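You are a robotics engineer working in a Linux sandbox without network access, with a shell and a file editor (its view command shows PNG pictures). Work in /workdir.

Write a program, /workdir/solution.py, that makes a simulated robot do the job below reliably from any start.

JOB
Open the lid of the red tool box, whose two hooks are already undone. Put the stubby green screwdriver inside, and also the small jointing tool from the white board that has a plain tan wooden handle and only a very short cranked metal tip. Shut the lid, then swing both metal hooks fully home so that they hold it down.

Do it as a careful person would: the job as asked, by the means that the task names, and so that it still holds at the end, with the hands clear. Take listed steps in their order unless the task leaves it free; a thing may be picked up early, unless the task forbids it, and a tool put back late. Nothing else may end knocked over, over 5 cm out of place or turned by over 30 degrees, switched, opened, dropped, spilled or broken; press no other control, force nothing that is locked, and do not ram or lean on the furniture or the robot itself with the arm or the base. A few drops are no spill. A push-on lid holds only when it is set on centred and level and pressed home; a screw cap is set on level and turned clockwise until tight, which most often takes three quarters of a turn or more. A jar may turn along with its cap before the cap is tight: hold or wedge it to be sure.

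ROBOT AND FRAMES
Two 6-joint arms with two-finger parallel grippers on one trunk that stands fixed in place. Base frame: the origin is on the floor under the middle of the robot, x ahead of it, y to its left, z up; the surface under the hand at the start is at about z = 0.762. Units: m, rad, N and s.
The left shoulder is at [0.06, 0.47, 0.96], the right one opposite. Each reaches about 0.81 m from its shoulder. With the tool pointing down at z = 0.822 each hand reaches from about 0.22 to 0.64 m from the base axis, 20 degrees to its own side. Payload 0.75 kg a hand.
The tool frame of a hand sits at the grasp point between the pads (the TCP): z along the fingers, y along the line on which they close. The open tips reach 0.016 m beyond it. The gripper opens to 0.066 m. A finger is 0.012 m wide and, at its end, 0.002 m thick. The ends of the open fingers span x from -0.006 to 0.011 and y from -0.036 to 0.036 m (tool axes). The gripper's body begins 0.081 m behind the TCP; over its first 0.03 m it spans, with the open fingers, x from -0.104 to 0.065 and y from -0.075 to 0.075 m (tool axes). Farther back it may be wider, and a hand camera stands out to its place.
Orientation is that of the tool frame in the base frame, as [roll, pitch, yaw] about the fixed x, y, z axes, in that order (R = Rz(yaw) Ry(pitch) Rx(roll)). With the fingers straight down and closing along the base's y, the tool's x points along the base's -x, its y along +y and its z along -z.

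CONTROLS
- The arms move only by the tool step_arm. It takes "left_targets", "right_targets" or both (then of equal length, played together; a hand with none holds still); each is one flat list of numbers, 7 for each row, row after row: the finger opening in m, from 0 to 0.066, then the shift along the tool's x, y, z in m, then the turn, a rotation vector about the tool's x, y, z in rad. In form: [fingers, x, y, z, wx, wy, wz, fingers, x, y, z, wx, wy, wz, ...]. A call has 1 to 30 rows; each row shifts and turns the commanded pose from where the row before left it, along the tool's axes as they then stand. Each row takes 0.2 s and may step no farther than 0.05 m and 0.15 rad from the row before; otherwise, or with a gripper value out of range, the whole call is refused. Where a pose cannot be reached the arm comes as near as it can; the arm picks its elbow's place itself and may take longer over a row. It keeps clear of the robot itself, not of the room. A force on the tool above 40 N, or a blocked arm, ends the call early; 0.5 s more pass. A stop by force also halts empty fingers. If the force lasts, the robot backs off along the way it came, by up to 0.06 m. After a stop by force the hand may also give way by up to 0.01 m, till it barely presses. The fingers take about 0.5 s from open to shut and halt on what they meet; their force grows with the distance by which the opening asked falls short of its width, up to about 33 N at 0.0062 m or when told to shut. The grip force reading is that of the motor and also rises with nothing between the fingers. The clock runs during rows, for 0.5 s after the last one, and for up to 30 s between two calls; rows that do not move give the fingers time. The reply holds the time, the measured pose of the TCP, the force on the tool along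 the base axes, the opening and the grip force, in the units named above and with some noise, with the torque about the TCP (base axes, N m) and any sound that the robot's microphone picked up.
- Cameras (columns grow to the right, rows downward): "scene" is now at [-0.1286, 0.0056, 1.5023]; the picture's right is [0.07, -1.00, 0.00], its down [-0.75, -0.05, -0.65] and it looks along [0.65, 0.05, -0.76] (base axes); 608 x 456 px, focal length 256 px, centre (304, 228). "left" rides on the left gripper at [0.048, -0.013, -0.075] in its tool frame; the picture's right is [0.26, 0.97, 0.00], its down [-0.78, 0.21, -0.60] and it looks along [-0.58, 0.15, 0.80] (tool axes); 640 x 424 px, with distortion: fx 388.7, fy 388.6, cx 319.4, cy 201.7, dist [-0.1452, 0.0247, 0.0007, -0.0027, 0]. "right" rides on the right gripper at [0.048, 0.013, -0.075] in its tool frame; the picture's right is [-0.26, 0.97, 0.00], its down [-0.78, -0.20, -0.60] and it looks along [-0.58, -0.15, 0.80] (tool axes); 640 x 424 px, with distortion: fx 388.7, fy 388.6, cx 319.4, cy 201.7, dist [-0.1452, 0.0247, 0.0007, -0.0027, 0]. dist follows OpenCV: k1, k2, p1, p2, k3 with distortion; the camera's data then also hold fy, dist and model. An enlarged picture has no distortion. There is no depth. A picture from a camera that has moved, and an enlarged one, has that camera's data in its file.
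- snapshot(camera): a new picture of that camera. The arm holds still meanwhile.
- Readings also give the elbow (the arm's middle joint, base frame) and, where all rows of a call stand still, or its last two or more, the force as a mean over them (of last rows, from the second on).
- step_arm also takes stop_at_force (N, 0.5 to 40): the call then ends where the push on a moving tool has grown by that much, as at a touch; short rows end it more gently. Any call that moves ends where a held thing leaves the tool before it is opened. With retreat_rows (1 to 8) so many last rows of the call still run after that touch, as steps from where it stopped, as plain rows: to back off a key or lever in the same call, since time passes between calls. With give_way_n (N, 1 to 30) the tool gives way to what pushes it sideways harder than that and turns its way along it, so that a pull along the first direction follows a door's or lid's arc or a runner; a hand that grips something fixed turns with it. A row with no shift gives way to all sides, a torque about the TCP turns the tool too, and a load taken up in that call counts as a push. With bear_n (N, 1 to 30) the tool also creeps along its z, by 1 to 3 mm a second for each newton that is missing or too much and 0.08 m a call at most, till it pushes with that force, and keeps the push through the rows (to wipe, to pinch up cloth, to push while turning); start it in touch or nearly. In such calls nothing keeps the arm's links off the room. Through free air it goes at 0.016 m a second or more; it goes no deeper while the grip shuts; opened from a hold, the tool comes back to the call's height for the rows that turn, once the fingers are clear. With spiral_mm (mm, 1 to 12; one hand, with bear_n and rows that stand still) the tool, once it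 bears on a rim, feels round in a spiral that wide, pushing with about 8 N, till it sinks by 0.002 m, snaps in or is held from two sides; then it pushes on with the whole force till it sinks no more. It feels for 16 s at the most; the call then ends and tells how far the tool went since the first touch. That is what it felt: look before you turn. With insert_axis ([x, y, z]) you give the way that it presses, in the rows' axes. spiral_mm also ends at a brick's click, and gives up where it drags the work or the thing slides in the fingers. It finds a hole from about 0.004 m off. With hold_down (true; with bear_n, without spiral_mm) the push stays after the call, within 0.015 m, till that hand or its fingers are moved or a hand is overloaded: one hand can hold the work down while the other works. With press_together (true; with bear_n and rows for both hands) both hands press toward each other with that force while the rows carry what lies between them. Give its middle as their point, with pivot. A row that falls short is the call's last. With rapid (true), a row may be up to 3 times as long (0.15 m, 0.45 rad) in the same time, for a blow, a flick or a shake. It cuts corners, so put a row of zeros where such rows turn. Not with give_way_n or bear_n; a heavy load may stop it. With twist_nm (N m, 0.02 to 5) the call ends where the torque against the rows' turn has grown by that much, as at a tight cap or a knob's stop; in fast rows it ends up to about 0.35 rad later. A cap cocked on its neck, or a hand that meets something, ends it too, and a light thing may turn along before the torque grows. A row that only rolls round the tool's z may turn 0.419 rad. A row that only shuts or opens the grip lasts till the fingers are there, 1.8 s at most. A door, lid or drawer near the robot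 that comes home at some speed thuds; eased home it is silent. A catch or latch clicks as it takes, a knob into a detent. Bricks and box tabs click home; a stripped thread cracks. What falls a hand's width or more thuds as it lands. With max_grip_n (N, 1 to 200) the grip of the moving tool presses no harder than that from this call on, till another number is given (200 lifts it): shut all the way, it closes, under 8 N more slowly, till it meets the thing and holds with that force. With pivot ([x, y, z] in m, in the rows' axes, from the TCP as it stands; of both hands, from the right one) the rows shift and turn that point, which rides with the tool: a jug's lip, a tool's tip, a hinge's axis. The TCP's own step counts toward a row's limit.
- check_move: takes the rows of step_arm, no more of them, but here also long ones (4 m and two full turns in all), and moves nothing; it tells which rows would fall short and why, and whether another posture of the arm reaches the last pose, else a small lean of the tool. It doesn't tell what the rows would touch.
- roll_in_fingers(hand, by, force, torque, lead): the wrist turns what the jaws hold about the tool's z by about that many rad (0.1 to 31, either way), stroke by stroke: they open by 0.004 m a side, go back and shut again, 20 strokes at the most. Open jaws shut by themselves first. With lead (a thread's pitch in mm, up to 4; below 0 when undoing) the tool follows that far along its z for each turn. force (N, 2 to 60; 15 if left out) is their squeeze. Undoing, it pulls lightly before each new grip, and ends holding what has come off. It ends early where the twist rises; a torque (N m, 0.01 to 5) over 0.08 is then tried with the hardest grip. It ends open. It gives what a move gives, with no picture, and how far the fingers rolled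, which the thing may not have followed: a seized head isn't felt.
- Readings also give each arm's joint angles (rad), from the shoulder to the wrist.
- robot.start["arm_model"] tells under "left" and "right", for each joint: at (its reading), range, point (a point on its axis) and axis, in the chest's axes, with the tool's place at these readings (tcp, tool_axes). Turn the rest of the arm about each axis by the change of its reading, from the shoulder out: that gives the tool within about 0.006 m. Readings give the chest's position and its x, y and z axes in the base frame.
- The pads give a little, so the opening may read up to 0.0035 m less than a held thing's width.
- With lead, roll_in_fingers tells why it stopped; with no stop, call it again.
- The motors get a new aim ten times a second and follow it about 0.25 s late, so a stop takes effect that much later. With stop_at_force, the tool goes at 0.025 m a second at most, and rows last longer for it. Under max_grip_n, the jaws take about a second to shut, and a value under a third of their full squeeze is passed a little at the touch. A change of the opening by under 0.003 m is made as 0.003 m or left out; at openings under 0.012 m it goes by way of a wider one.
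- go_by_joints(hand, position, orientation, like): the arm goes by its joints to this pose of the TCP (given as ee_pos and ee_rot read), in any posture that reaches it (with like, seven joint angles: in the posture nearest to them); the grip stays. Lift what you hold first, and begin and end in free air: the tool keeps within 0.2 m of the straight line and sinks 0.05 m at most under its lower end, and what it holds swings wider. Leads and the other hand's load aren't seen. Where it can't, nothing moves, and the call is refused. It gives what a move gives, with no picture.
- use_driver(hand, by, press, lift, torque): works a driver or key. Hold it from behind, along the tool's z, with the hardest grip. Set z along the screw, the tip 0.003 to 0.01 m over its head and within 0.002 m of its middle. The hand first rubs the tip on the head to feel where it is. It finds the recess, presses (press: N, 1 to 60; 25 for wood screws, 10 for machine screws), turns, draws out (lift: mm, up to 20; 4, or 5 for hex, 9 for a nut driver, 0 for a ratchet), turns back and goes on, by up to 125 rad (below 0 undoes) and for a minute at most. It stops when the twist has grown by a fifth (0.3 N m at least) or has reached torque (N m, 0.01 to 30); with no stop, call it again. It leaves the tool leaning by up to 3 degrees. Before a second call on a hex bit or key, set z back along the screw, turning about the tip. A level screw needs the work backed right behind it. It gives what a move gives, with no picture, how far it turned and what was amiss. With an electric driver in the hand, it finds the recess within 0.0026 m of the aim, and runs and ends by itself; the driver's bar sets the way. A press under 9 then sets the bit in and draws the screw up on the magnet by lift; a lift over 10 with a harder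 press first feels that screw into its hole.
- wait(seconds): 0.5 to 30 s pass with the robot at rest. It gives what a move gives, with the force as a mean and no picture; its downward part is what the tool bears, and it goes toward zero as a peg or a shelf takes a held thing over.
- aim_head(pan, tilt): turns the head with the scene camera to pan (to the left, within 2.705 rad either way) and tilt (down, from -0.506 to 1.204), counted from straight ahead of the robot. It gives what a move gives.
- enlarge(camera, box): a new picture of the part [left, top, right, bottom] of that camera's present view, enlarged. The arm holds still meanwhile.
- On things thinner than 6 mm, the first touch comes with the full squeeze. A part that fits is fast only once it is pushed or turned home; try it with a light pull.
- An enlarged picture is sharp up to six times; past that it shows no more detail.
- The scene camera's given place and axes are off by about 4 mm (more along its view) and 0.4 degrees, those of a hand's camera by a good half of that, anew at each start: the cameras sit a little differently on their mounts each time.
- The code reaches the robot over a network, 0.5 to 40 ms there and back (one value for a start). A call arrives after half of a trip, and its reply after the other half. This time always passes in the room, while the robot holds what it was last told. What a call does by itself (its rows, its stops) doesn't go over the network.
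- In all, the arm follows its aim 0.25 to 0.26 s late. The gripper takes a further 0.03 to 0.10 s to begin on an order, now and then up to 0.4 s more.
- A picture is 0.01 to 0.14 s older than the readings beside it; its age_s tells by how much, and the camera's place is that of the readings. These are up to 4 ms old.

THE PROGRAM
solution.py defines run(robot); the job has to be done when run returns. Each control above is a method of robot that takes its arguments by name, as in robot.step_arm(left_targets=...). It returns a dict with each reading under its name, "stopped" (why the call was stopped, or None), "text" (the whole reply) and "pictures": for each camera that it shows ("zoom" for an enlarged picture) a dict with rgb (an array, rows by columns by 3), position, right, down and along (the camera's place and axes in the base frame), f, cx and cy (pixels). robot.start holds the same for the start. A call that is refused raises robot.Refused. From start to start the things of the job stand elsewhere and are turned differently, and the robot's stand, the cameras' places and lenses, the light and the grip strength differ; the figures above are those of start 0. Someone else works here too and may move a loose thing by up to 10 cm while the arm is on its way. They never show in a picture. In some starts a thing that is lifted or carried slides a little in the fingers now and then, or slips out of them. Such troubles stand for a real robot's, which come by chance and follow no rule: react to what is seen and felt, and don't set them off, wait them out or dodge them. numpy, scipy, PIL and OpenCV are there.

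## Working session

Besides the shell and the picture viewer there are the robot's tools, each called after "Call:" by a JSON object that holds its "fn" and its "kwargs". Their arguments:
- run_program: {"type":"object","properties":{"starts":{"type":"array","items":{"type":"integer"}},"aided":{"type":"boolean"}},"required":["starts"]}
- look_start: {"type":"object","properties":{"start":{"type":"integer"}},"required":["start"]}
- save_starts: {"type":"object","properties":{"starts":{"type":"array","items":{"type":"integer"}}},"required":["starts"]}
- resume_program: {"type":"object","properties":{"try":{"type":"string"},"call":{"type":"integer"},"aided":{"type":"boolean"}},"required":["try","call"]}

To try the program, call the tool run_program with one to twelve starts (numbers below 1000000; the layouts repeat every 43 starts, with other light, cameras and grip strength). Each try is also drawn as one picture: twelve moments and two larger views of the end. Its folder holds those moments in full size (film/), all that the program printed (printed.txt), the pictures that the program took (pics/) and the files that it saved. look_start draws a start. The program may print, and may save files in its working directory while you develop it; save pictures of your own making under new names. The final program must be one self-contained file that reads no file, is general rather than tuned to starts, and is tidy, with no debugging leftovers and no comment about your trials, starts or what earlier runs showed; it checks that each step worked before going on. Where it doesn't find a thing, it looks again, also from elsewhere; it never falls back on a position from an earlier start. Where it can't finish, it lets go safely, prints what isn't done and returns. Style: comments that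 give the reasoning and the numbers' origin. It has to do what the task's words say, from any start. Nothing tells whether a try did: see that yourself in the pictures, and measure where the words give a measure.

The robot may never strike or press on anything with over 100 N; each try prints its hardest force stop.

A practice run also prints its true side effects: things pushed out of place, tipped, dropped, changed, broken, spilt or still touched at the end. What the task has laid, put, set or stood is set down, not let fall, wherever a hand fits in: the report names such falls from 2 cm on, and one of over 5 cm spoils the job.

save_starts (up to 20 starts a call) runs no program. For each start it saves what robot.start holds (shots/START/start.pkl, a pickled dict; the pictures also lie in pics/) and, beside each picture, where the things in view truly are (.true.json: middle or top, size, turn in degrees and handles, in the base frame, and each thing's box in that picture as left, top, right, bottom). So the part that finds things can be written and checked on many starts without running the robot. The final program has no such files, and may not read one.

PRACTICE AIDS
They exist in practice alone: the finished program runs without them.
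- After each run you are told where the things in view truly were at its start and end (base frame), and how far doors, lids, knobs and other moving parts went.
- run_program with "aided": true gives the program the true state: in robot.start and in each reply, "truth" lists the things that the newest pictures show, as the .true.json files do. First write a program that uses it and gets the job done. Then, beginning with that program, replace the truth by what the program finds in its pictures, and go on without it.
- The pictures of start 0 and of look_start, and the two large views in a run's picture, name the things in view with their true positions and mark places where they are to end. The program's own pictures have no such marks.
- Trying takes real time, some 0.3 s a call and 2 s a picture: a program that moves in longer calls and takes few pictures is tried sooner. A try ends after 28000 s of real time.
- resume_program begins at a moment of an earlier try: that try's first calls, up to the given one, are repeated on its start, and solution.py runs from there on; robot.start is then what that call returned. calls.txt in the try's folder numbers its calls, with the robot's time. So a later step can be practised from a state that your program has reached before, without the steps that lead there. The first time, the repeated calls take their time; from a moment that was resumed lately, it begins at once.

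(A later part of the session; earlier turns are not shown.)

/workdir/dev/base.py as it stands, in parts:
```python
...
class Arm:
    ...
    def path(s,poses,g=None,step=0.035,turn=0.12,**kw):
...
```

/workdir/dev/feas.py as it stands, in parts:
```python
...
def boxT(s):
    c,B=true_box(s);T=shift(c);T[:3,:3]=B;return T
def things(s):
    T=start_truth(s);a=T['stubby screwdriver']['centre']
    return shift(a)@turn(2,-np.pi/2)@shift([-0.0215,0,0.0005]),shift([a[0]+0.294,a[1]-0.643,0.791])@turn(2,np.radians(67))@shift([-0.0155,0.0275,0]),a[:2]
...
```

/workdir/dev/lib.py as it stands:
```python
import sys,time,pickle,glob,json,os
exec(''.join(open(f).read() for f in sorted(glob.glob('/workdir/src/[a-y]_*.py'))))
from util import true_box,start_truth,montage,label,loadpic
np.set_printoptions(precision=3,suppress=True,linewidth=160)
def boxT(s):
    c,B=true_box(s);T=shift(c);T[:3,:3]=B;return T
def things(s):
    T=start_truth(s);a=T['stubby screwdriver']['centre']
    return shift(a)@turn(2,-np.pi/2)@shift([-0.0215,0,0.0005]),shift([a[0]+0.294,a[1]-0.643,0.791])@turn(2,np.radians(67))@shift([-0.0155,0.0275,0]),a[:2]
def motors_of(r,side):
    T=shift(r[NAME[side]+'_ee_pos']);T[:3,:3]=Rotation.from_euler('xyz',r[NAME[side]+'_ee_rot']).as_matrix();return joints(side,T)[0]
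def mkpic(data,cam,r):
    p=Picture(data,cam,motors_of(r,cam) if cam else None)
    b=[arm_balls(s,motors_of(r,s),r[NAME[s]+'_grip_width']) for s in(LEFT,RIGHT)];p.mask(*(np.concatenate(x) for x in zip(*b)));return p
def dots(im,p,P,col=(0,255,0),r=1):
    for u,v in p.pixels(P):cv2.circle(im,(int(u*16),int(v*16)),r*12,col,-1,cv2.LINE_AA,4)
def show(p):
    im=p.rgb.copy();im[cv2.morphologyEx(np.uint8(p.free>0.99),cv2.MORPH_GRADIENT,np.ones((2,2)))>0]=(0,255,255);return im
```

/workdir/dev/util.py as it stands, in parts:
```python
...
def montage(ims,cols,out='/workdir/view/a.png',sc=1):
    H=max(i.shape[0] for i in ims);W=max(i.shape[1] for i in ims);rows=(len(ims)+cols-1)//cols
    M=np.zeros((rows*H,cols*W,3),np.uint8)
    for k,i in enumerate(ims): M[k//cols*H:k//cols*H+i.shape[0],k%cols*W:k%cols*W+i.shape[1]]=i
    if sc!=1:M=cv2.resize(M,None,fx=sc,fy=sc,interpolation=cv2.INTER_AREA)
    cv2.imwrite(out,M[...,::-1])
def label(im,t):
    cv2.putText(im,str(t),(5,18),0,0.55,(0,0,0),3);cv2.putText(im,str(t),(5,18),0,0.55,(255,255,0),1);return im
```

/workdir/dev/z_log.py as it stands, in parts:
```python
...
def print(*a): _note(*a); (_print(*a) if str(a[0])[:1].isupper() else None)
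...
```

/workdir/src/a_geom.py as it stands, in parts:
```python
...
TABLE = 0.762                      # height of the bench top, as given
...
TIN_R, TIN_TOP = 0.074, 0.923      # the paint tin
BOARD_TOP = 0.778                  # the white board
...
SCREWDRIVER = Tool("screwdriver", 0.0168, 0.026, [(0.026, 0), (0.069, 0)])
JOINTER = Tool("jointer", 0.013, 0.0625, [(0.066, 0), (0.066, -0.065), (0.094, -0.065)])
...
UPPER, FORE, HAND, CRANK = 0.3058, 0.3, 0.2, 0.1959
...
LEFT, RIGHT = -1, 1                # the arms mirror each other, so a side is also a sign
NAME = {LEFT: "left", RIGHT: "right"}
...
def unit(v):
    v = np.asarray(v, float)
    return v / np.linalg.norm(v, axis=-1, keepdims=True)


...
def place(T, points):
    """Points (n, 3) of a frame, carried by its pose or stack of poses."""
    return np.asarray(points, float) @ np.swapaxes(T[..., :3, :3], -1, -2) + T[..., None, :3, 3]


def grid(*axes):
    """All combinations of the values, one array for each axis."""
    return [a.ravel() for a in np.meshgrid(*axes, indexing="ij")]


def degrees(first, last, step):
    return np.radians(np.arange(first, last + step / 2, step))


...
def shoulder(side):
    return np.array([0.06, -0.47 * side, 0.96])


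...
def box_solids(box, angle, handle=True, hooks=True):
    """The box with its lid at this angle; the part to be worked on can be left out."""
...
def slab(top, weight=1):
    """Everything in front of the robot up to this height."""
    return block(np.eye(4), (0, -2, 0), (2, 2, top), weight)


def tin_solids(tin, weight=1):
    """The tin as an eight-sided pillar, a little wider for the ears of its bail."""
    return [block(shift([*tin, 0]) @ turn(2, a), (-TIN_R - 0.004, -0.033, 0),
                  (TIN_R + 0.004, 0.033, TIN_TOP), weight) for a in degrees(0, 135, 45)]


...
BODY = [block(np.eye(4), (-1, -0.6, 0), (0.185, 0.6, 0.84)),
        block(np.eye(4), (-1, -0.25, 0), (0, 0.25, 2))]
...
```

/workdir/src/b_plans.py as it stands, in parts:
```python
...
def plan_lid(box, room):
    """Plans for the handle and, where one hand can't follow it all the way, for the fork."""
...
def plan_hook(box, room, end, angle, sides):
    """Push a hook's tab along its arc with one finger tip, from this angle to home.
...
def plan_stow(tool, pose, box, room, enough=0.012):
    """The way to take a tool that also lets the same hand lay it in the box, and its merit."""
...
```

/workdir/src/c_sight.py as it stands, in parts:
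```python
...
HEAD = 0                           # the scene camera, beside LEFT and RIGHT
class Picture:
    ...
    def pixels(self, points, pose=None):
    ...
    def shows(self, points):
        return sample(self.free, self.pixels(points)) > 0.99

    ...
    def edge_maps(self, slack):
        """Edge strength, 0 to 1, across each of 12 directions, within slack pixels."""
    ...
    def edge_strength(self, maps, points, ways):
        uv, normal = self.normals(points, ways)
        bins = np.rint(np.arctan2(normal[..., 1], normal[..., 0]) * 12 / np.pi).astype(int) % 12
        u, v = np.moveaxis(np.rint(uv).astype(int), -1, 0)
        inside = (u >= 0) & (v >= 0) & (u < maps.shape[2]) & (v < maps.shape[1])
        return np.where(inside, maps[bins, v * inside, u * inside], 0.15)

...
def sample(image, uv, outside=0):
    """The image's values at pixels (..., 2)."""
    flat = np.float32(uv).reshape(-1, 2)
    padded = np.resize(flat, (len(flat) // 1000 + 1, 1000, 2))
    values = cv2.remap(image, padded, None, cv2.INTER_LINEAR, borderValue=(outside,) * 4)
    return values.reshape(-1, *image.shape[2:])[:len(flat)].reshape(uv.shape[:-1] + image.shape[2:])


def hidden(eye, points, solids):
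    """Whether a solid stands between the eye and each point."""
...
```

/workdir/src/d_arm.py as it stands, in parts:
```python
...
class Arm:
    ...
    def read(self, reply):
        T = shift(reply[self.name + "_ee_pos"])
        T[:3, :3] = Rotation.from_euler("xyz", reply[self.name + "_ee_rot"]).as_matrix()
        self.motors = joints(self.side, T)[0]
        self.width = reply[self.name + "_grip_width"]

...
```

```bash
cd /workdir && cat tab.py; python tab.py; cat mont.py; cat shots/0/pics/*scene*.true.json | python -c "
import json,sys
for t in json.load(sys.stdin): print(t)" | cut -c1-400
```

```text
import json,glob,pickle
for s in range(43):
    th={}
    for c in ['scene','left','right']:
        for t in json.load(open(f'shots/{s}/pics/000_{c}.true.json'))['things']:
            th[t['name']]=t
    d=pickle.load(open(f'shots/{s}/start.pkl','rb'))
    b=th.get('tool box',{});l=th.get('tool box lid',{});sd=th.get('stubby screwdriver',{});j=th.get('short jointer',{})
    hk=[(k[:1],v['now']) for k,v in th.items() if 'hook' in k]
    others=[k for k in th if k not in('tool box','tool box lid','stubby screwdriver','short jointer','lid','emulsion tin') and 'hook' not in k]
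    print(s,'box',b.get('centre'),b.get('yaw'),b.get('size'),'piv',l.get('pivot'),'sd',sd.get('centre'),sd.get('yaw'),'j',j.get('centre'),j.get('yaw'),hk,others,d['left_ee_pos'],d['right_ee_pos'])
0 box [0.407, 0.034, 0.822] 73.0 [0.4, 0.19, 0.12] piv [0.314, 0.062, 0.882] sd [0.38, 0.41, 0.939] -90.0 j [0.674, -0.233, 0.792] 67.0 [] [] [0.3018, 0.1862, 1.1061] [0.2667, -0.1146, 1.1064]
1 box [0.354, -0.129, 0.822] 90.0 [0.4, 0.19, 0.12] piv [0.257, -0.128, 0.882] sd [0.38, 0.21, 0.939] -90.0 j [0.674, -0.433, 0.792] 67.0 [('r', 50.3), ('l', 50.3)] ['tan rag'] [0.2841, 0.0605, 1.1057] [0.338, -0.2469, 1.1072]
2 box [0.449, 0.042, 0.822] -89.0 [0.4, 0.19, 0.12] piv [0.545, 0.044, 0.884] sd [0.38, 0.41, 0.939] -90.0 j [0.674, -0.233, 0.792] 67.0 [('r', 50.2), ('l', 50.9)] [] [0.308, 0.1748, 1.1064] [0.2762, -0.0873, 1.1055]
3 box [0.38, -0.142, 0.822] -84.0 [0.4, 0.19, 0.12] piv [0.477, -0.132, 0.882] sd [0.38, 0.26, 0.939] -90.0 j [0.674, -0.383, 0.792] 67.0 [('r', 50.3), ('l', 50.3)] [] [0.2877, 0.0439, 1.1047] [0.2785, -0.2189, 1.1289]
4 box [0.388, -0.139, 0.822] 69.0 [0.4, 0.19, 0.12] piv [0.298, -0.104, 0.882] sd [0.38, 0.21, 0.939] -90.0 j [0.674, -0.433, 0.792] 67.0 [('l', 50.3)] [] [0.3005, 0.4698, 1.1431] [0.3073, -0.2837, 1.1467]
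5 box [0.358, -0.041, 0.822] -107.0 [0.4, 0.19, 0.12] piv [0.451, -0.069, 0.882] sd [0.38, 0.31, 0.939] -90.0 j [0.674, -0.333, 0.792] 67.0 [('r', 50.3), ('l', 50.3)] [] [0.2649, 0.1192, 1.1061] [0.2701, -0.1055, 1.1311]
6 box [0.415, -0.211, 0.822] 127.0 [0.4, 0.19, 0.12] piv [0.337, -0.269, 0.883] sd [0.43, 0.16, 0.939] -90.0 j [0.724, -0.483, 0.792] 67.0 [] [] [0.3965, 0.4701, 1.1014] [0.3626, -0.379, 1.1073]
7 box [0.378, -0.105, 0.822] -95.0 [0.4, 0.19, 0.12] piv [0.475, -0.114, 0.882] sd [0.38, 0.31, 0.939] -90.0 j [0.674, -0.333, 0.792] 67.0 [('r', 50.3), ('l', 50.3)] ['tan rag'] [0.2804, 0.0766, 1.1051] [0.3403, -0.2437, 1.1062]
8 box [0.377, -0.083, 0.822] -92.0 [0.4, 0.19, 0.12] piv [0.474, -0.086, 0.882] sd [0.38, 0.31, 0.939] -90.0 j [0.674, -0.333, 0.792] 67.0 [('r', 50.3), ('l', 50.3)] [] [0.2793, 0.0803, 1.127] [0.2758, -0.2226, 1.1439]
9 box [0.356, -0.088, 0.822] -96.0 [0.4, 0.19, 0.12] piv [0.452, -0.098, 0.882] sd [0.38, 0.31, 0.939] -90.0 j [0.674, -0.333, 0.792] 67.0 [('r', 50.3), ('l', 50.3)] ['tan rag'] [0.2883, 0.0383, 1.1051] [0.2957, -0.1952, 1.1073]
10 box [0.376, 0.058, 0.822] 51.0 [0.4, 0.19, 0.12] piv [0.3, 0.119, 0.882] sd [0.38, 0.36, 0.939] -90.0 j [0.674, -0.283, 0.792] 67.0 [] [] [0.2645, 0.1193, 1.1063] [0.3965, -0.4697, 1.103]
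11 box [0.384, 0.049, 0.822] -78.0 [0.4, 0.19, 0.12] piv [0.479, 0.07, 0.882] sd [0.38, 0.41, 0.939] -90.0 j [0.674, -0.233, 0.792] 67.0 [('r', 50.3), ('l', 50.3)] [] [0.3019, 0.1852, 1.1062] [0.274, -0.0957, 1.1061]
12 box [0.407, -0.103, 0.822] -115.0 [0.4, 0.19, 0.12] piv [0.495, -0.144, 0.883] sd [0.38, 0.31, 0.939] -90.0 j [0.674, -0.333, 0.792] 67.0 [('r', 50.4), ('l', 50.2)] [] [0.2787, 0.0814, 1.1057] [0.3141, -0.1632, 1.1065]
13 box [0.443, -0.073, 0.822] 85.0 [0.4, 0.19, 0.12] piv [0.346, -0.064, 0.882] sd [0.38, 0.31, 0.939] -90.0 j [0.674, -0.333, 0.792] 67.0 [] [] [0.2702, 0.1058, 1.1061] [0.2998, -0.1893, 1.1067]
14 box [0.325, -0.052, 0.822] -89.0 [0.4, 0.19, 0.12] piv [0.422, -0.051, 0.882] sd [0.38, 0.31, 0.939] -90.0 j [0.674, -0.333, 0.792] 67.0 [('r', 50.3), ('l', 50.3)] ['tan rag'] [0.2714, 0.1019, 1.1055] [0.3367, -0.2486, 1.107]
15 box [0.404, -0.068, 0.822] 103.0 [0.4, 0.19, 0.12] piv [0.31, -0.09, 0.882] sd [0.38, 0.31, 0.939] -90.0 j [0.674, -0.333, 0.792] 67.0 [] [] [0.2805, 0.0747, 1.1051] [0.3035, -0.1829, 1.107]
16 box [0.393, -0.154, 0.822] -61.0 [0.4, 0.19, 0.12] piv [0.478, -0.107, 0.883] sd [0.38, 0.26, 0.939] -90.0 j [0.674, -0.383, 0.792] 67.0 [('r', 50.0), ('l', 50.8)] [] [0.3004, 0.4704, 1.1583] [0.2926, -0.299, 1.1794]
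17 box [0.387, -0.084, 0.822] -98.0 [0.4, 0.19, 0.12] piv [0.483, -0.097, 0.882] sd [0.38, 0.31, 0.939] -90.0 j [0.674, -0.333, 0.792] 67.0 [('r', 50.3), ('l', 50.3)] [] [0.2841, 0.061, 1.1057] [0.2929, -0.1994, 1.1069]
18 box [0.436, -0.023, 0.822] -88.0 [0.4, 0.19, 0.12] piv [0.533, -0.019, 0.883] sd [0.38, 0.31, 0.939] -90.0 j [0.674, -0.333, 0.792] 67.0 [('r', 50.0), ('l', 50.9)] [] [0.2737, 0.098, 1.1055] [0.315, -0.1629, 1.1058]
19 box [0.373, -0.114, 0.822] -96.0 [0.4, 0.19, 0.12] piv [0.469, -0.125, 0.882] sd [0.38, 0.31, 0.939] -90.0 j [0.674, -0.333, 0.792] 67.0 [('r', 50.3), ('l', 50.3)] [] [0.3005, 0.4698, 1.1522] [0.2861, -0.2093, 1.1562]
20 box [0.446, -0.123, 0.822] 103.0 [0.4, 0.19, 0.12] piv [0.351, -0.144, 0.882] sd [0.48, 0.21, 0.939] -90.0 j [0.774, -0.433, 0.792] 67.0 [] [] [0.2881, 0.0356, 1.1054] [0.2973, -0.1923, 1.1065]
21 box [0.412, -0.232, 0.822] 69.0 [0.4, 0.19, 0.12] piv [0.321, -0.198, 0.882] sd [0.38, 0.11, 0.939] -90.0 j [0.674, -0.533, 0.792] 67.0 [('l', 50.3)] [] [0.3006, 0.4698, 1.1576] [0.2961, -0.4135, 1.1972]
22 box [0.365, -0.04, 0.822] -109.0 [0.4, 0.19, 0.12] piv [0.457, -0.072, 0.882] sd [0.38, 0.31, 0.939] -90.0 j [0.674, -0.333, 0.792] 67.0 [('r', 50.3), ('l', 50.3)] ['tan rag'] [0.2632, 0.1226, 1.106] [0.316, -0.1612, 1.1069]
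23 box [0.366, -0.136, 0.822] 69.0 [0.4, 0.19, 0.12] piv [0.276, -0.101, 0.882] sd [0.38, 0.21, 0.939] -90.0 j [0.674, -0.433, 0.792] 67.0 [('r', 50.3), ('l', 50.3)] ['tan rag'] [0.397, 0.4703, 1.1248] [0.3631, -0.3725, 1.1292]
24 box [0.411, -0.056, 0.823] -73.0 [0.4, 0.19, 0.12] piv [0.503, -0.027, 0.884] sd [0.38, 0.26, 0.939] -90.0 j [0.674, -0.383, 0.792] 67.0 [('r', 50.0), ('l', 50.4)] ['tan rag'] [0.2778, 0.0837, 1.1056] [0.3614, -0.2808, 1.1071]
25 box [0.445, -0.15, 0.822] 80.0 [0.4, 0.19, 0.12] piv [0.349, -0.133, 0.882] sd [0.38, 0.21, 0.939] -90.0 j [0.674, -0.433, 0.792] 67.0 [('l', 50.1)] [] [0.3967, 0.4703, 1.1028] [0.3797, -0.3198, 1.1071]
26 box [0.434, -0.039, 0.822] -92.0 [0.4, 0.19, 0.12] piv [0.531, -0.042, 0.883] sd [0.38, 0.31, 0.939] -90.0 j [0.674, -0.333, 0.792] 67.0 [('r', 50.0), ('l', 50.7)] [] [0.2764, 0.0895, 1.1063] [0.3065, -0.1784, 1.1419]
27 box [0.406, -0.111, 0.822] -79.0 [0.4, 0.19, 0.12] piv [0.501, -0.092, 0.883] sd [0.38, 0.26, 0.939] -90.0 j [0.674, -0.383, 0.792] 67.0 [('r', 50.3), ('l', 51.1)] [] [0.2834, 0.0634, 1.1052] [0.3161, -0.2747, 1.1076]
28 box [0.391, -0.041, 0.822] -100.0 [0.4, 0.19, 0.12] piv [0.487, -0.058, 0.882] sd [0.38, 0.31, 0.939] -90.0 j [0.674, -0.333, 0.792] 67.0 [('r', 50.3), ('l', 50.3)] [] [0.2824, 0.0674, 1.1048] [0.2652, -0.1179, 1.1064]
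29 box [0.407, -0.062, 0.822] 98.0 [0.4, 0.19, 0.12] piv [0.311, -0.076, 0.882] sd [0.38, 0.31, 0.939] -90.0 j [0.674, -0.333, 0.792] 67.0 [] [] [0.2811, 0.0751, 1.1057] [0.3117, -0.168, 1.107]
30 box [0.32, -0.05, 0.822] -89.0 [0.4, 0.19, 0.12] piv [0.417, -0.049, 0.882] sd [0.38, 0.26, 0.939] -90.0 j [0.674, -0.383, 0.792] 67.0 [('r', 50.3), ('l', 50.3)] ['tan rag'] [0.2866, 0.0456, 1.1056] [0.309, -0.1725, 1.1064]
31 box [0.416, 0.043, 0.822] -95.0 [0.4, 0.19, 0.12] piv [0.513, 0.034, 0.882] sd [0.38, 0.41, 0.939] -90.0 j [0.674, -0.233, 0.792] 67.0 [('r', 50.3), ('l', 50.3)] [] [0.2927, 0.1998, 1.1065] [0.2814, -0.0698, 1.1052]
32 box [0.345, -0.066, 0.822] -74.0 [0.4, 0.19, 0.12] piv [0.438, -0.039, 0.882] sd [0.38, 0.31, 0.939] -90.0 j [0.674, -0.333, 0.792] 67.0 [('r', 50.3), ('l', 50.3)] ['tan rag'] [0.278, 0.085, 1.1053] [0.2947, -0.1972, 1.1071]
33 box [0.361, -0.089, 0.822] -67.0 [0.4, 0.19, 0.12] piv [0.45, -0.052, 0.882] sd [0.38, 0.31, 0.939] -90.0 j [0.674, -0.333, 0.792] 67.0 [('r', 50.3), ('l', 50.3)] [] [0.3975, 0.4703, 1.1343] [0.2935, -0.1993, 1.1392]
34 box [0.365, -0.082, 0.822] 112.0 [0.4, 0.19, 0.12] piv [0.275, -0.119, 0.883] sd [0.38, 0.26, 0.939] -90.0 j [0.674, -0.383, 0.792] 67.0 [('r', 50.2)] [] [0.2785, 0.0825, 1.106] [0.2899, -0.2042, 1.1078]
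35 box [0.419, -0.084, 0.822] 101.0 [0.4, 0.19, 0.12] piv [0.323, -0.102, 0.882] sd [0.38, 0.31, 0.939] -90.0 j [0.674, -0.333, 0.792] 67.0 [] [] [0.2803, 0.0762, 1.1049] [0.2923, -0.2007, 1.1068]
36 box [0.36, 0.052, 0.822] 73.0 [0.4, 0.19, 0.12] piv [0.267, 0.081, 0.882] sd [0.38, 0.41, 0.939] -90.0 j [0.674, -0.233, 0.792] 67.0 [('l', 50.3)] ['tan rag'] [0.3154, 0.1619, 1.1065] [0.2812, -0.0718, 1.1054]
37 box [0.358, 0.018, 0.822] -106.0 [0.4, 0.19, 0.12] piv [0.451, -0.008, 0.882] sd [0.38, 0.36, 0.939] -90.0 j [0.674, -0.283, 0.792] 67.0 [('r', 50.3), ('l', 50.3)] ['tan rag'] [0.2606, 0.1277, 1.106] [0.284, -0.0603, 1.1053]
38 box [0.373, -0.072, 0.822] -89.0 [0.4, 0.19, 0.12] piv [0.47, -0.07, 0.882] sd [0.38, 0.26, 0.939] -90.0 j [0.674, -0.383, 0.792] 67.0 [('r', 50.3), ('l', 50.3)] [] [0.289, 0.0314, 1.105] [0.2991, -0.1896, 1.1065]
39 box [0.413, -0.161, 0.822] 110.0 [0.4, 0.19, 0.12] piv [0.322, -0.194, 0.882] sd [0.38, 0.26, 0.939] -90.0 j [0.674, -0.383, 0.792] 67.0 [] [] [0.2863, 0.0488, 1.1053] [0.2936, -0.1983, 1.1067]
40 box [0.417, -0.069, 0.822] 81.0 [0.4, 0.19, 0.12] piv [0.321, -0.053, 0.882] sd [0.38, 0.31, 0.939] -90.0 j [0.674, -0.333, 0.792] 67.0 [] [] [0.2847, 0.06, 1.1051] [0.289, -0.2052, 1.1069]
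41 box [0.39, 0.016, 0.822] -79.0 [0.4, 0.19, 0.12] piv [0.485, 0.035, 0.882] sd [0.38, 0.41, 0.939] -90.0 j [0.674, -0.233, 0.792] 67.0 [('r', 50.3), ('l', 50.3)] [] [0.2635, 0.1215, 1.1061] [0.2698, -0.1066, 1.1059]
42 box [0.347, -0.074, 0.822] -96.0 [0.4, 0.19, 0.12] piv [0.443, -0.084, 0.882] sd [0.38, 0.31, 0.939] -90.0 j [0.674, -0.333, 0.792] 67.0 [('r', 50.3), ('l', 50.3)] ['tan rag'] [0.2861, 0.051, 1.1055] [0.2958, -0.1946, 1.1065]
import sys,cv2,numpy as np
# usage: mont.py out cols [scale] files...
out=sys.argv[1]; cols=int(sys.argv[2]); sc=float(sys.argv[3]); fs=sys.argv[4:]
ims=[]
for f in fs:
    im=cv2.imread(f); im=cv2.resize(im,None,fx=sc,fy=sc,interpolation=cv2.INTER_AREA if sc<1 else cv2.INTER_CUBIC)
    cv2.putText(im,'/'.join(f.split('/')[-3:]).replace('pics/','').replace('film/',''),(4,14),0,0.45,(0,255,255),1)
    ims.append(im)
H=max(i.shape[0] for i in ims);W=max(i.shape[1] for i in ims)
rows=(len(ims)+cols-1)//cols
M=np.zeros((rows*H,cols*W,3),np.uint8)
for k,i in enumerate(ims): M[k//cols*H:k//cols*H+i.shape[0],k%cols*W:k%cols*W+i.shape[1]]=i
cv2.imwrite(out,M)
time_s
things
```

```bash
cd /workdir && P=runs/011_start8/pics; python mont.py view/a.png 3 1 $P/050_zoom.png $P/054_left.png $P/056_left.png $P/073_zoom.png $P/076_right.png $P/078_right.png $P/081_right.png $P/094_right.png $P/065_left.png
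```

```text
(no output)
```

View /workdir/view/a.png

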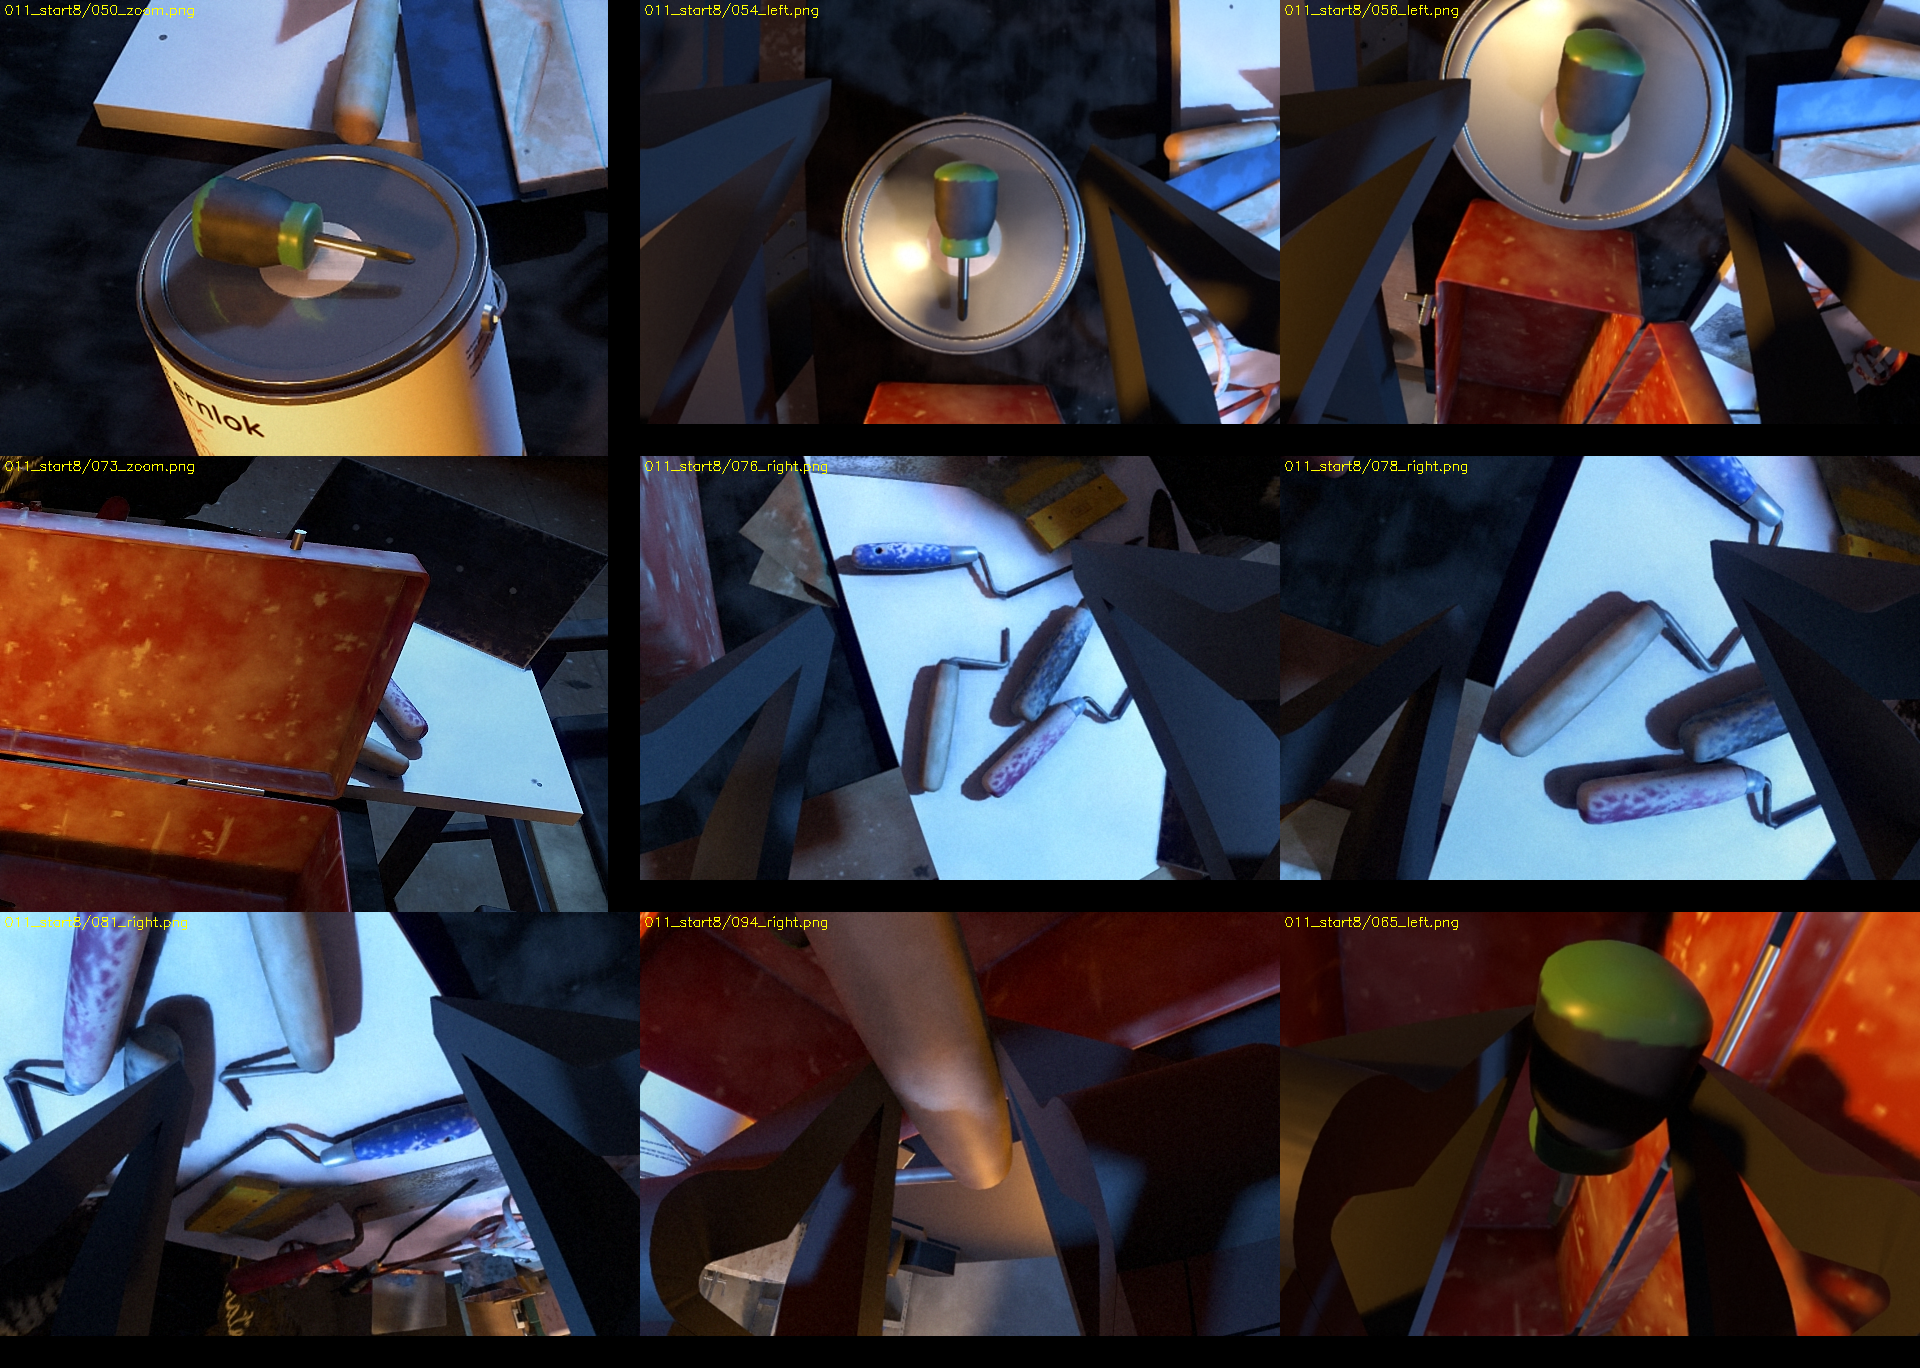

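```bash
cd /workdir/dev && cat > feas3.py <<'E'
exec(open('feas.py').read().split("if __name__")[0])
def d(p): return '%s%3.0f/%3.0f'%(NAME[p.side][0],p.merit*1000,1000*(0.597-np.linalg.norm(p.path[:,:3,3]-HAND*p.path[:,:3,2]-shoulder(p.side),axis=1).max())) if p else '   --   '
for s in range(int(sys.argv[1]),43,2):
    box=boxT(s);sd,jt,tin=things(s);room=[slab(TABLE)]+BODY+tin_solids(tin);A=box[0,0]<0
    t=time.time();m,h,f=plan_lid(box,room);t1=time.time();o=[]
    for end in(1,-1):o.append(d(plan_hook(box,room,end,np.radians(50),(LEFT,RIGHT))))
    t2=time.time()
    for tool,pose in((SCREWDRIVER,sd),(JOINTER,jt)):
        m,p=plan_stow(tool,pose,box,BODY+tin_solids(tin,3)+[slab(BOARD_TOP-0.02,3)]);o.append(d(p)+' %3.0f'%(m*1000 if m>-1 else -99))
    print('A' if A else 'B','%2d'%s,'%.2f %4.0f'%(box[0,3],np.degrees(np.arctan(box[1,0]/box[0,0]))),d(h),d(f),'|',' | '.join(o),'%.1f %.1f %.1f'%(t1-t,t2-t1,time.time()-t2),flush=True)
E
(OMP_NUM_THREADS=1 python feas3.py 0 > /tmp/f0 & OMP_NUM_THREADS=1 python feas3.py 1 > /tmp/f1; wait); sort -k1,1 -k2,2n /tmp/f0 /tmp/f1
```

```text
A  2 0.45    1 r 12/ 28 l 16/ 34 | r 13/259 | l 13/307 | l 22/175  17 | r 17/ 56  16 0.2 0.2 0.8
A  3 0.38    6 r 21/ 49 l 11/  9 | r 14/378 | l 17/165 | l 20/110  15 | r 19/ 33  19 0.2 0.1 1.5
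A  5 0.36  -17 r  6/  7    --    | r 14/311 | l  9/292 | l 22/159  17 | r 18/ 29  18 0.1 0.3 0.9
A  7 0.38   -5 l 11/ 27 r 21/ 32 | r  9/362 | l 16/235 | l 22/159  15 | r 18/ 29  18 0.2 0.2 0.9
A  8 0.38   -2 l 15/ 22 r 21/ 42 | r 11/347 | l 16/245 | l 22/159  17 | r 18/ 29  18 0.2 0.2 0.9
A  9 0.36   -6 l 15/ 21 r 21/ 58 | r  8/321 | l 16/258 | l 22/159  17 | r 18/ 29  18 0.2 0.2 0.9
A 11 0.38   12 r 13/ 32 l 21/ 34 | r 17/279 | l 16/320 | l 22/175  17 | r 17/ 56  17 0.2 0.2 1.1
A 12 0.41  -25 r 10/ 18    --    | r 18/321 | l 17/177 | l 20/134  13 | r 18/ 48  17 0.1 0.2 1.5
A 14 0.33    1 l 21/ 40 r 21/ 46 | r  9/347 | l 13/279 | l 22/159  17 | r 18/ 29  18 0.2 0.2 1.0
A 16 0.39   29 l 20/ 39 r 18/ 29 | r 18/253 | l 17/ 79 | l 20/110  14 | r 19/ 33  18 0.2 0.1 1.4
A 17 0.39   -8 l 12/ 28 r 21/ 49 | r 11/335 | l 13/238 | l 22/159  16 | r 18/ 29  18 0.2 0.2 0.8
A 18 0.44    2 l 17/ 27 r 15/ 39 | r 16/309 | l 16/272 | l 22/159  17 | r 18/ 29  18 0.2 0.2 0.9
A 19 0.37   -6 l  9/ 21 r 21/ 42 | r  8/368 | l 16/231 | l 22/159  14 | r 18/ 29  18 0.2 0.2 0.8
A 22 0.36  -19 r 10/ 17    --    | r 15/301 | l  9/297 | l 22/159  17 | r 18/ 29  18 0.1 0.3 1.0
A 24 0.41   17 r 16/ 38 l 21/ 53 | r 18/287 | l 18/204 | l 22/142  17 | r 19/ 33  19 0.2 0.1 0.9
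A 26 0.43   -2 l 13/ 39 r 16/ 33 | r 13/306 | l 13/269 | l 22/159  17 | r 18/ 29  18 0.2 0.2 0.8
A 27 0.41   11 r 20/ 29 l 16/ 31 | r 18/332 | l 17/176 | l 22/142  14 | r 19/ 33  19 0.2 0.2 0.9
A 28 0.39  -10 l 15/ 29 r 21/ 32 | r 16/320 | l 13/285 | l 22/159  17 | r 18/ 29  18 0.2 0.2 0.8
A 30 0.32    1 r 21/ 41 l 21/ 49 | r  8/310 | l 13/282 | l 22/142  17 | r 19/ 33  19 0.2 0.2 1.0
A 31 0.42   -5 l 19/ 26 r 16/ 24 | r 16/253 | l 13/309 | l 22/175  17 | r 17/ 56  17 0.3 0.3 1.0
A 32 0.34   16 l 21/ 47 r 19/ 24 | r 18/346 | l 13/217 | l 22/159  17 | r 18/ 29  18 0.2 0.2 1.0
A 33 0.36   23 l  5/  4    --    | r 18/321 | l 11/135 | l 22/159  17 | r 18/ 29  18 0.1 0.2 1.0
A 37 0.36  -16 r 21/ 69 l 16/ 32 | r 14/261 | l  9/293 | l 22/170  17 | r 18/ 42  17 0.3 0.3 1.1
A 38 0.37    1 l 20/ 29 r 21/ 34 | r 13/340 | l 17/249 | l 22/142  17 | r 19/ 33  19 0.2 0.2 0.9
A 41 0.39   11 r 15/ 30 l 21/ 41 | r 17/299 | l 17/292 | l 22/175  17 | r 17/ 56  17 0.2 0.1 1.0
A 42 0.35   -6 l 18/ 36 r 21/ 69 | r 10/341 | l 16/272 | l 22/159  17 | r 18/ 29  18 0.2 0.2 1.0
B  0 0.41  -17 l  9/ 29    --    |    --    | r 18/ 56 |    --    -99 | r 17/ 56  16 0.3 0.2 13.3
B  1 0.35   -0 r 22/ 75 l 20/ 28 | l 12/ 23 | r 18/ 51 | l 22/121  15 | r 19/ 28  17 0.6 0.1 1.0
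B  4 0.39  -21 l  6/ 39    --    |    --    | r 18/139 | l 16/202   1 | r 19/ 28  17 0.3 0.2 4.0
B  6 0.41   37 r 17/ 73    --    |    --    |    --    | l 13/166   3 |    --    -99 0.1 0.4 4.3
B 10 0.38  -39 l 10/ 11    --    |    --    | r 18/184 |    --    -99 | r 18/ 42  17 0.2 0.2 9.6
B 13 0.44   -5 r  8/ 36    --    |    --    | r 16/ 30 | l 20/174  14 | r 18/ 29  17 0.2 0.2 1.6
B 15 0.40   13 r 22/ 31 l 21/ 59 | l 17/ 44 | r-16/  1 | l 22/159  17 |    --    -99 0.4 0.3 4.1
B 20 0.45   13 r  9/ 35    --    |    --    |    --    | l 20/ 67  14 |    --    -99 0.2 0.3 2.2
B 21 0.41  -21 r 10/ 47    --    |    --    | r 18/ 97 |    --    -99 | r 18/ 34  14 0.2 0.2 2.2
B 23 0.37  -21 l 17/ 35 r 21/171 |    --    | r 18/162 | l 18/181   5 | r 19/ 28  17 0.4 0.2 4.7
B 25 0.45  -10 r  9/ 38    --    |    --    | r 16/ 52 |    --    -99 | r 19/ 28  17 0.2 0.2 3.5
B 29 0.41    8 r  5/ 36    --    | l 16/ 38 | r  7/ 21 | l 22/159  17 | r 18/ 48  14 0.3 0.2 1.2
B 34 0.36   22 r  9/ 31    --    | l  6/ 70 |    --    | l 22/142  17 |    --    -99 0.3 0.3 4.8
B 35 0.42   11 r  9/ 34    --    | l 16/ 33 | r -1/  3 | l 22/159  16 |    --    -99 0.3 0.2 4.0
B 36 0.36  -17 l 22/ 44 r 21/ 88 | l  4/ 12 | r 18/ 91 | l 18/187  12 | r 17/ 56  14 0.5 0.2 8.0
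B 39 0.41   20 r 14/ 22    --    | l 17/ 27 |    --    | l 19/177  14 |    --    -99 0.2 0.3 4.6
B 40 0.42   -9 l  8/ 40    --    |    --    | r 18/ 37 | l 20/174  15 | r 18/ 29  18 0.2 0.2 1.7
```

```bash
cd /workdir && python - <<'E'
import cv2,numpy as np
ims=[]
for s in (6,20,13,21):
    im=cv2.imread(f'shots/{s}/pics/000_scene.png')[100:400,80:560]
    ims.append(cv2.resize((255*(im/255)**0.6).astype(np.uint8),None,fx=1.6,fy=1.6,interpolation=cv2.INTER_CUBIC))
cv2.imwrite('view/a.png',np.vstack([np.hstack(ims[:2]),np.hstack(ims[2:])]))
E
```

```text
(no output)
```

View /workdir/view/a.png

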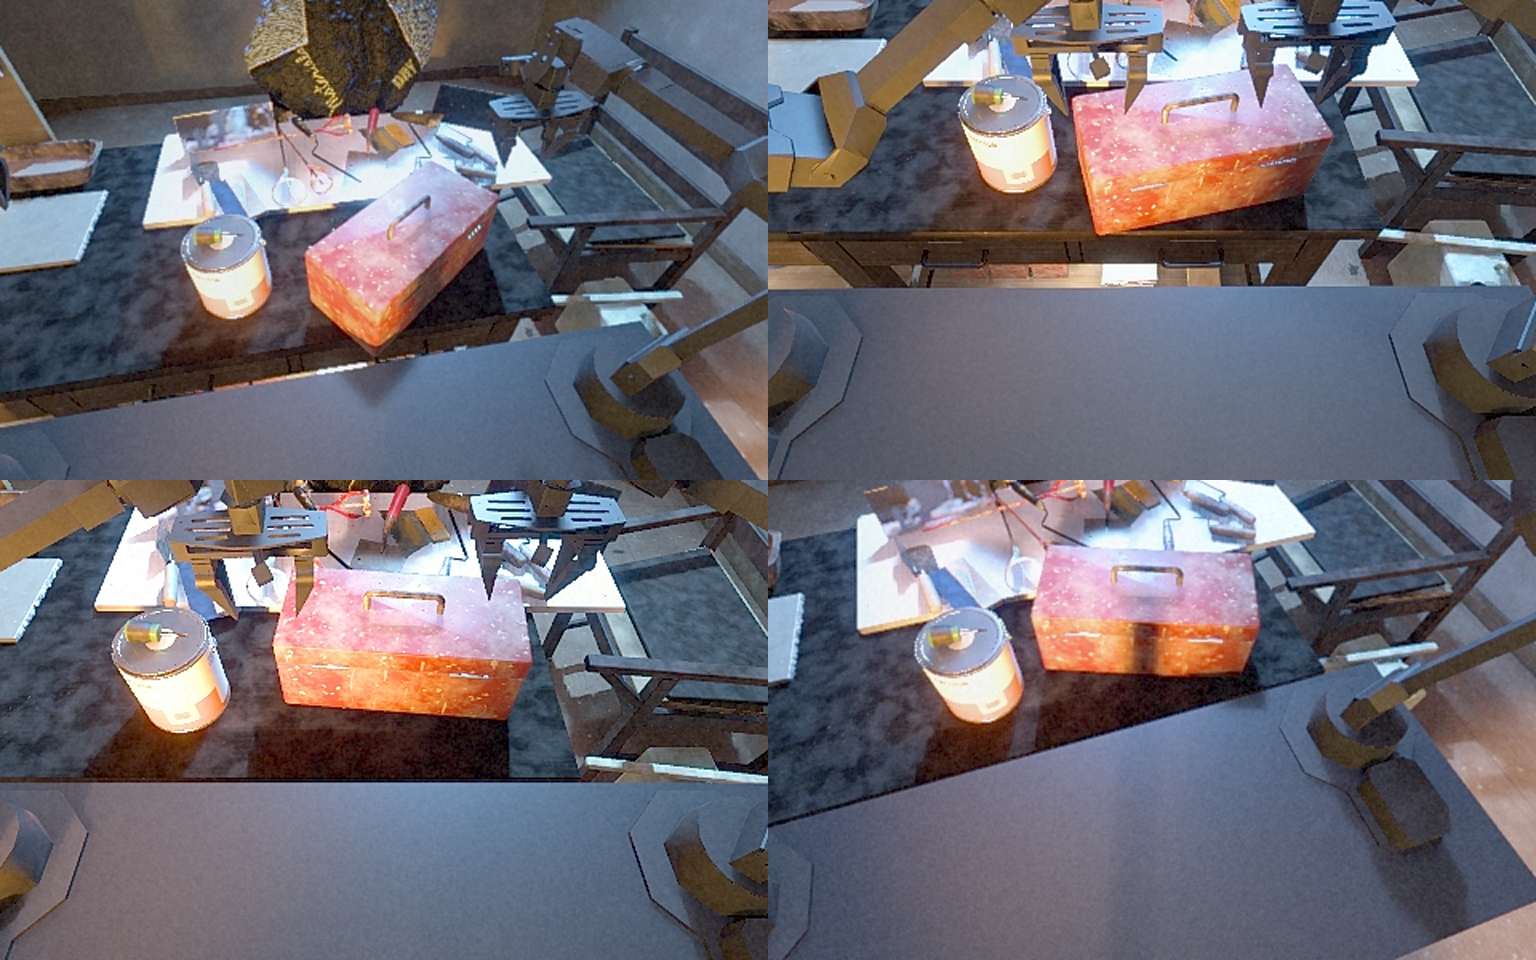

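```bash
cd /workdir && cat dev/t1.py; cat > src/e_things.py <<'E'


# ---------------------------------------------------------------- the other things on the bench
def search_tin(picture, around=None):
    """The best match for the tin's outline, as (score, place): anywhere, or around a place."""
    a = degrees(0, 350, 10)
    rim = np.c_[TIN_R * np.cos(a), TIN_R * np.sin(a), 0 * a + TIN_TOP]
    if around is None:
        x, y = grid(np.arange(0.26, 0.62, 0.007), np.arange(-0.55, 0.55, 0.007))
    else:
        x, y = grid(*(middle + np.linspace(-0.015, 0.015, 21) for middle in around))
    feet = np.c_[x, y, 0 * x][:, None]
    across = TIN_R * unit(np.cross(feet - picture.eye, Z))
    heights = np.outer(np.linspace(TABLE + 0.02, TIN_TOP - 0.02, 9), Z)
    flanks = np.concatenate([feet + across + heights, feet - across + heights], 1)
    maps = picture.edge_maps(2 if around is None else 1)
    score = (picture.edge_strength(maps, feet + rim, unit(np.cross(Z, rim))).mean(1)
             + picture.edge_strength(maps, flanks, Z).mean(1)) / 2
    return score.max(), feet[score.argmax(), 0, :2]


def bench_edge(picture, solids):
    """The x of the bench's near edge: the farthest long line across it."""
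    maps = picture.edge_maps(1)
    y = np.arange(-0.3, 0.5, 0.005)
    out=[]
    for x in np.arange(0.34, 0.2, -0.003):
        points = np.c_[0 * y + x, y, 0 * y + TABLE]
        points = points[~hidden(picture.eye, points, solids) & picture.shows(points)]
        out.append(np.median(picture.edge_strength(maps, points, Y)) if len(points)>20 else 0)
    return np.array(out)
E
cd dev; cat > t2.py <<'E'
exec(open('lib.py').read())
for s in range(43):
    r=pickle.load(open(f'../shots/{s}/start.pkl','rb'));p=mkpic(r['pictures']['scene'],HEAD,r)
    sd,jt,tin=things(s);t=time.time();sc,pl=search_tin(p);sc2,pl=search_tin(p,pl);t=time.time()-t
    e=bench_edge(p,box_solids(boxT(s),0)+tin_solids(tin))
    print(s,'%.2f %.2f'%(sc,sc2),((pl-tin)*1000).round(),'%.1f'%t,''.join('%d'%min(9,v*10) for v in e),round(tin[0]-0.18,2))
E
python t2.py
```

```text
from lib import *
ims=[]
for s in range(int(sys.argv[1]),43,2):
    r=pickle.load(open(f'../shots/{s}/start.pkl','rb'));p=mkpic(r['pictures']['scene'],HEAD,r);t=time.time()
    sc,x,y,yaw=search_box(p,0);B=boxT(s);t1=time.time()-t
    e=Estimate();e.set_box(on_bench(x,y,yaw),0.008);ok=e.learn(p,0,BODY[:1])
    f=lambda x,y,yaw:np.r_[(np.array([x,y])-B[:2,3])*1000,(np.degrees(yaw-yaw_of(B))+90)%180-90].round(1)
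    print(s,'%.2f'%sc,f(x,y,yaw),ok,f(*e.x[:3]),np.round(e.support,2),'%.1f'%t1,'open %.2f'%search_box(p,LID_OPEN)[0] if s<10 else '',flush=True)
    im=show(p);dots(im,p,box_edges(e.box,0,p.eye,0.01)[0]);ims.append(label(im[100:330,130:530].copy(),s))
montage(ims,4,f'/workdir/view/t{sys.argv[1]}.png')
0 0.79 0.75 [-5. -6.] 0.3 33333334444443221112222222111111111112367888886 0.2
1 0.85 0.83 [-8. -8.] 0.3 10112233334443211111111111443111111123446888862 0.2
2 0.80 0.77 [-9. -2.] 0.3 64322222233444432222222221122222222222222467888 0.2
3 0.85 0.82 [-9. -3.] 0.3 22322334444444422222222222222221222235678888886 0.2
4 0.86 0.85 [-6. -5.] 0.3 22222244455454322222222222211222222233568888875 0.2
5 0.84 0.81 [-13.   2.] 0.3 11111233334455555432222211111111111222222356788 0.2
6 0.84 0.82 [-14.   0.] 0.3 22222222233444432222234455533455422111257888777 0.25
7 0.84 0.83 [-12.  -0.] 0.3 22222222333344554333322222211111111111223678888 0.2
8 0.85 0.83 [-12.  -6.] 0.3 22222223334444433223555421111222222222235788888 0.2
9 0.70 0.58 [-45. -26.] 0.3 23233334433343221222122222222222111124678888764 0.2
10 0.82 0.81 [-2. -5.] 0.3 22222123333333211111111111111111111112245788886 0.2
11 0.79 0.76 [-8.  1.] 0.3 21222332345544433222222222222222221111123467888 0.2
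12 0.84 0.83 [-5. -7.] 0.3 33223334444443222111111111111111111112467888861 0.2
13 0.86 0.84 [-4. -0.] 0.3 33332233443332222222222222222222222224578888731 0.2
14 0.84 0.82 [-12.  -4.] 0.3 22211123434355422111111111111222222245667788876 0.2
15 0.85 0.83 [-4. -3.] 0.3 33333334333332222222222222222222222222357888874 0.2
16 0.86 0.85 [-10.  -9.] 0.3 33223223344444432212222222222222222222356688888 0.2
17 0.84 0.83 [-5. -0.] 0.3 22333334455555332222222222222222222223678888874 0.2
18 0.85 0.84 [-15. -10.] 0.3 68765433333444332112111111111111111111123578888 0.2
19 0.84 0.82 [-3. -7.] 0.3 33221234333333322222122221111111111123678888640 0.2
20 0.71 0.62 [-59. -16.] 0.3 22222234666666654433221222123577777422122234677 0.3
21 0.85 0.83 [-6. -7.] 0.3 32222333344433322222222222222222222234688888741 0.2
22 0.78 0.73 [ 1. -7.] 0.3 33344444443322222222222222222222222457888886200 0.2
23 0.84 0.81 [ 4. -5.] 0.3 22222234444332221111121221111111112235788887400 0.2
24 0.85 0.83 [-12.  -0.] 0.3 22222222334444422211111111122221111111123467888 0.2
25 0.85 0.82 [ -9. -11.] 0.3 33333343444433332222222222222222222223457888887 0.2
26 0.85 0.84 [-8.  1.] 0.3 88887655444444333222222222222222222222356888888 0.2
27 0.86 0.85 [-6. -3.] 0.3 21233334445554422222222111111111121112233678888 0.2
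28 0.85 0.84 [ 1. -7.] 0.3 12222334444333222222222222222222222223568888741 0.2
29 0.86 0.85 [ 4. -2.] 0.3 23334444443322222222222222222222222234578888720 0.2
30 0.86 0.84 [-3. -2.] 0.3 12122233444332111111111111121112222236678887400 0.2
31 0.77 0.74 [-2. -1.] 0.3 33333344554433211111111111111111111111367888862 0.2
32 0.85 0.83 [-6.  1.] 0.3 11122333444444222222211211112212111122367888875 0.2
33 0.85 0.84 [ -2. -11.] 0.3 23332234433333211122222212222222222223457888762 0.2
34 0.84 0.82 [ -9. -11.] 0.3 22222333444443222212222222221112222222467888874 0.2
35 0.84 0.83 [-8.  3.] 0.3 32222222233343222211111111111111111111236788888 0.2
36 0.78 0.75 [-5.  4.] 0.3 11222223444443322111111111111111111111135688886 0.2
37 0.83 0.81 [-12.   5.] 0.3 33223332344555544322222211111111111111223567888 0.2
38 0.67 0.59 [-84. -52.] 0.3 00000014555554322222366432111111111111124678887 0.2
39 0.85 0.84 [-13.  -7.] 0.3 33333333444444332222221222232222222222235688888 0.2
40 0.85 0.83 [ 2. -6.] 0.3 33334444444332222222112222222222222346888886211 0.2
41 0.77 0.75 [ -5. -15.] 0.3 33444434444444332222222122222222122222467888875 0.2
42 0.71 0.68 [-1.  8.] 0.3 33344333332222111111211121111111124567777751000 0.2
```

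```bash
cd /workdir/dev; cat > t3.py <<'E'
exec(open('lib.py').read())
ims=[]
for s in (6,20,13,21,8,17,5,38,26,2,18,1):
    r=pickle.load(open(f'../shots/{s}/start.pkl','rb'));p=mkpic(r['pictures']['scene'],HEAD,r)
    Y_,X_=np.meshgrid(np.arange(0.75,-0.45,-0.002),np.arange(0.42,0.16,-0.002))
    im=sample(p.rgb,p.pixels(np.stack([X_,Y_,0*X_+TABLE],-1)))
    im=(255*np.clip(im/120,0,1)**0.6).astype(np.uint8)
    ims.append(label(im,s))
montage(ims,2)
E
python t3.py
```

```text
(no output)
```

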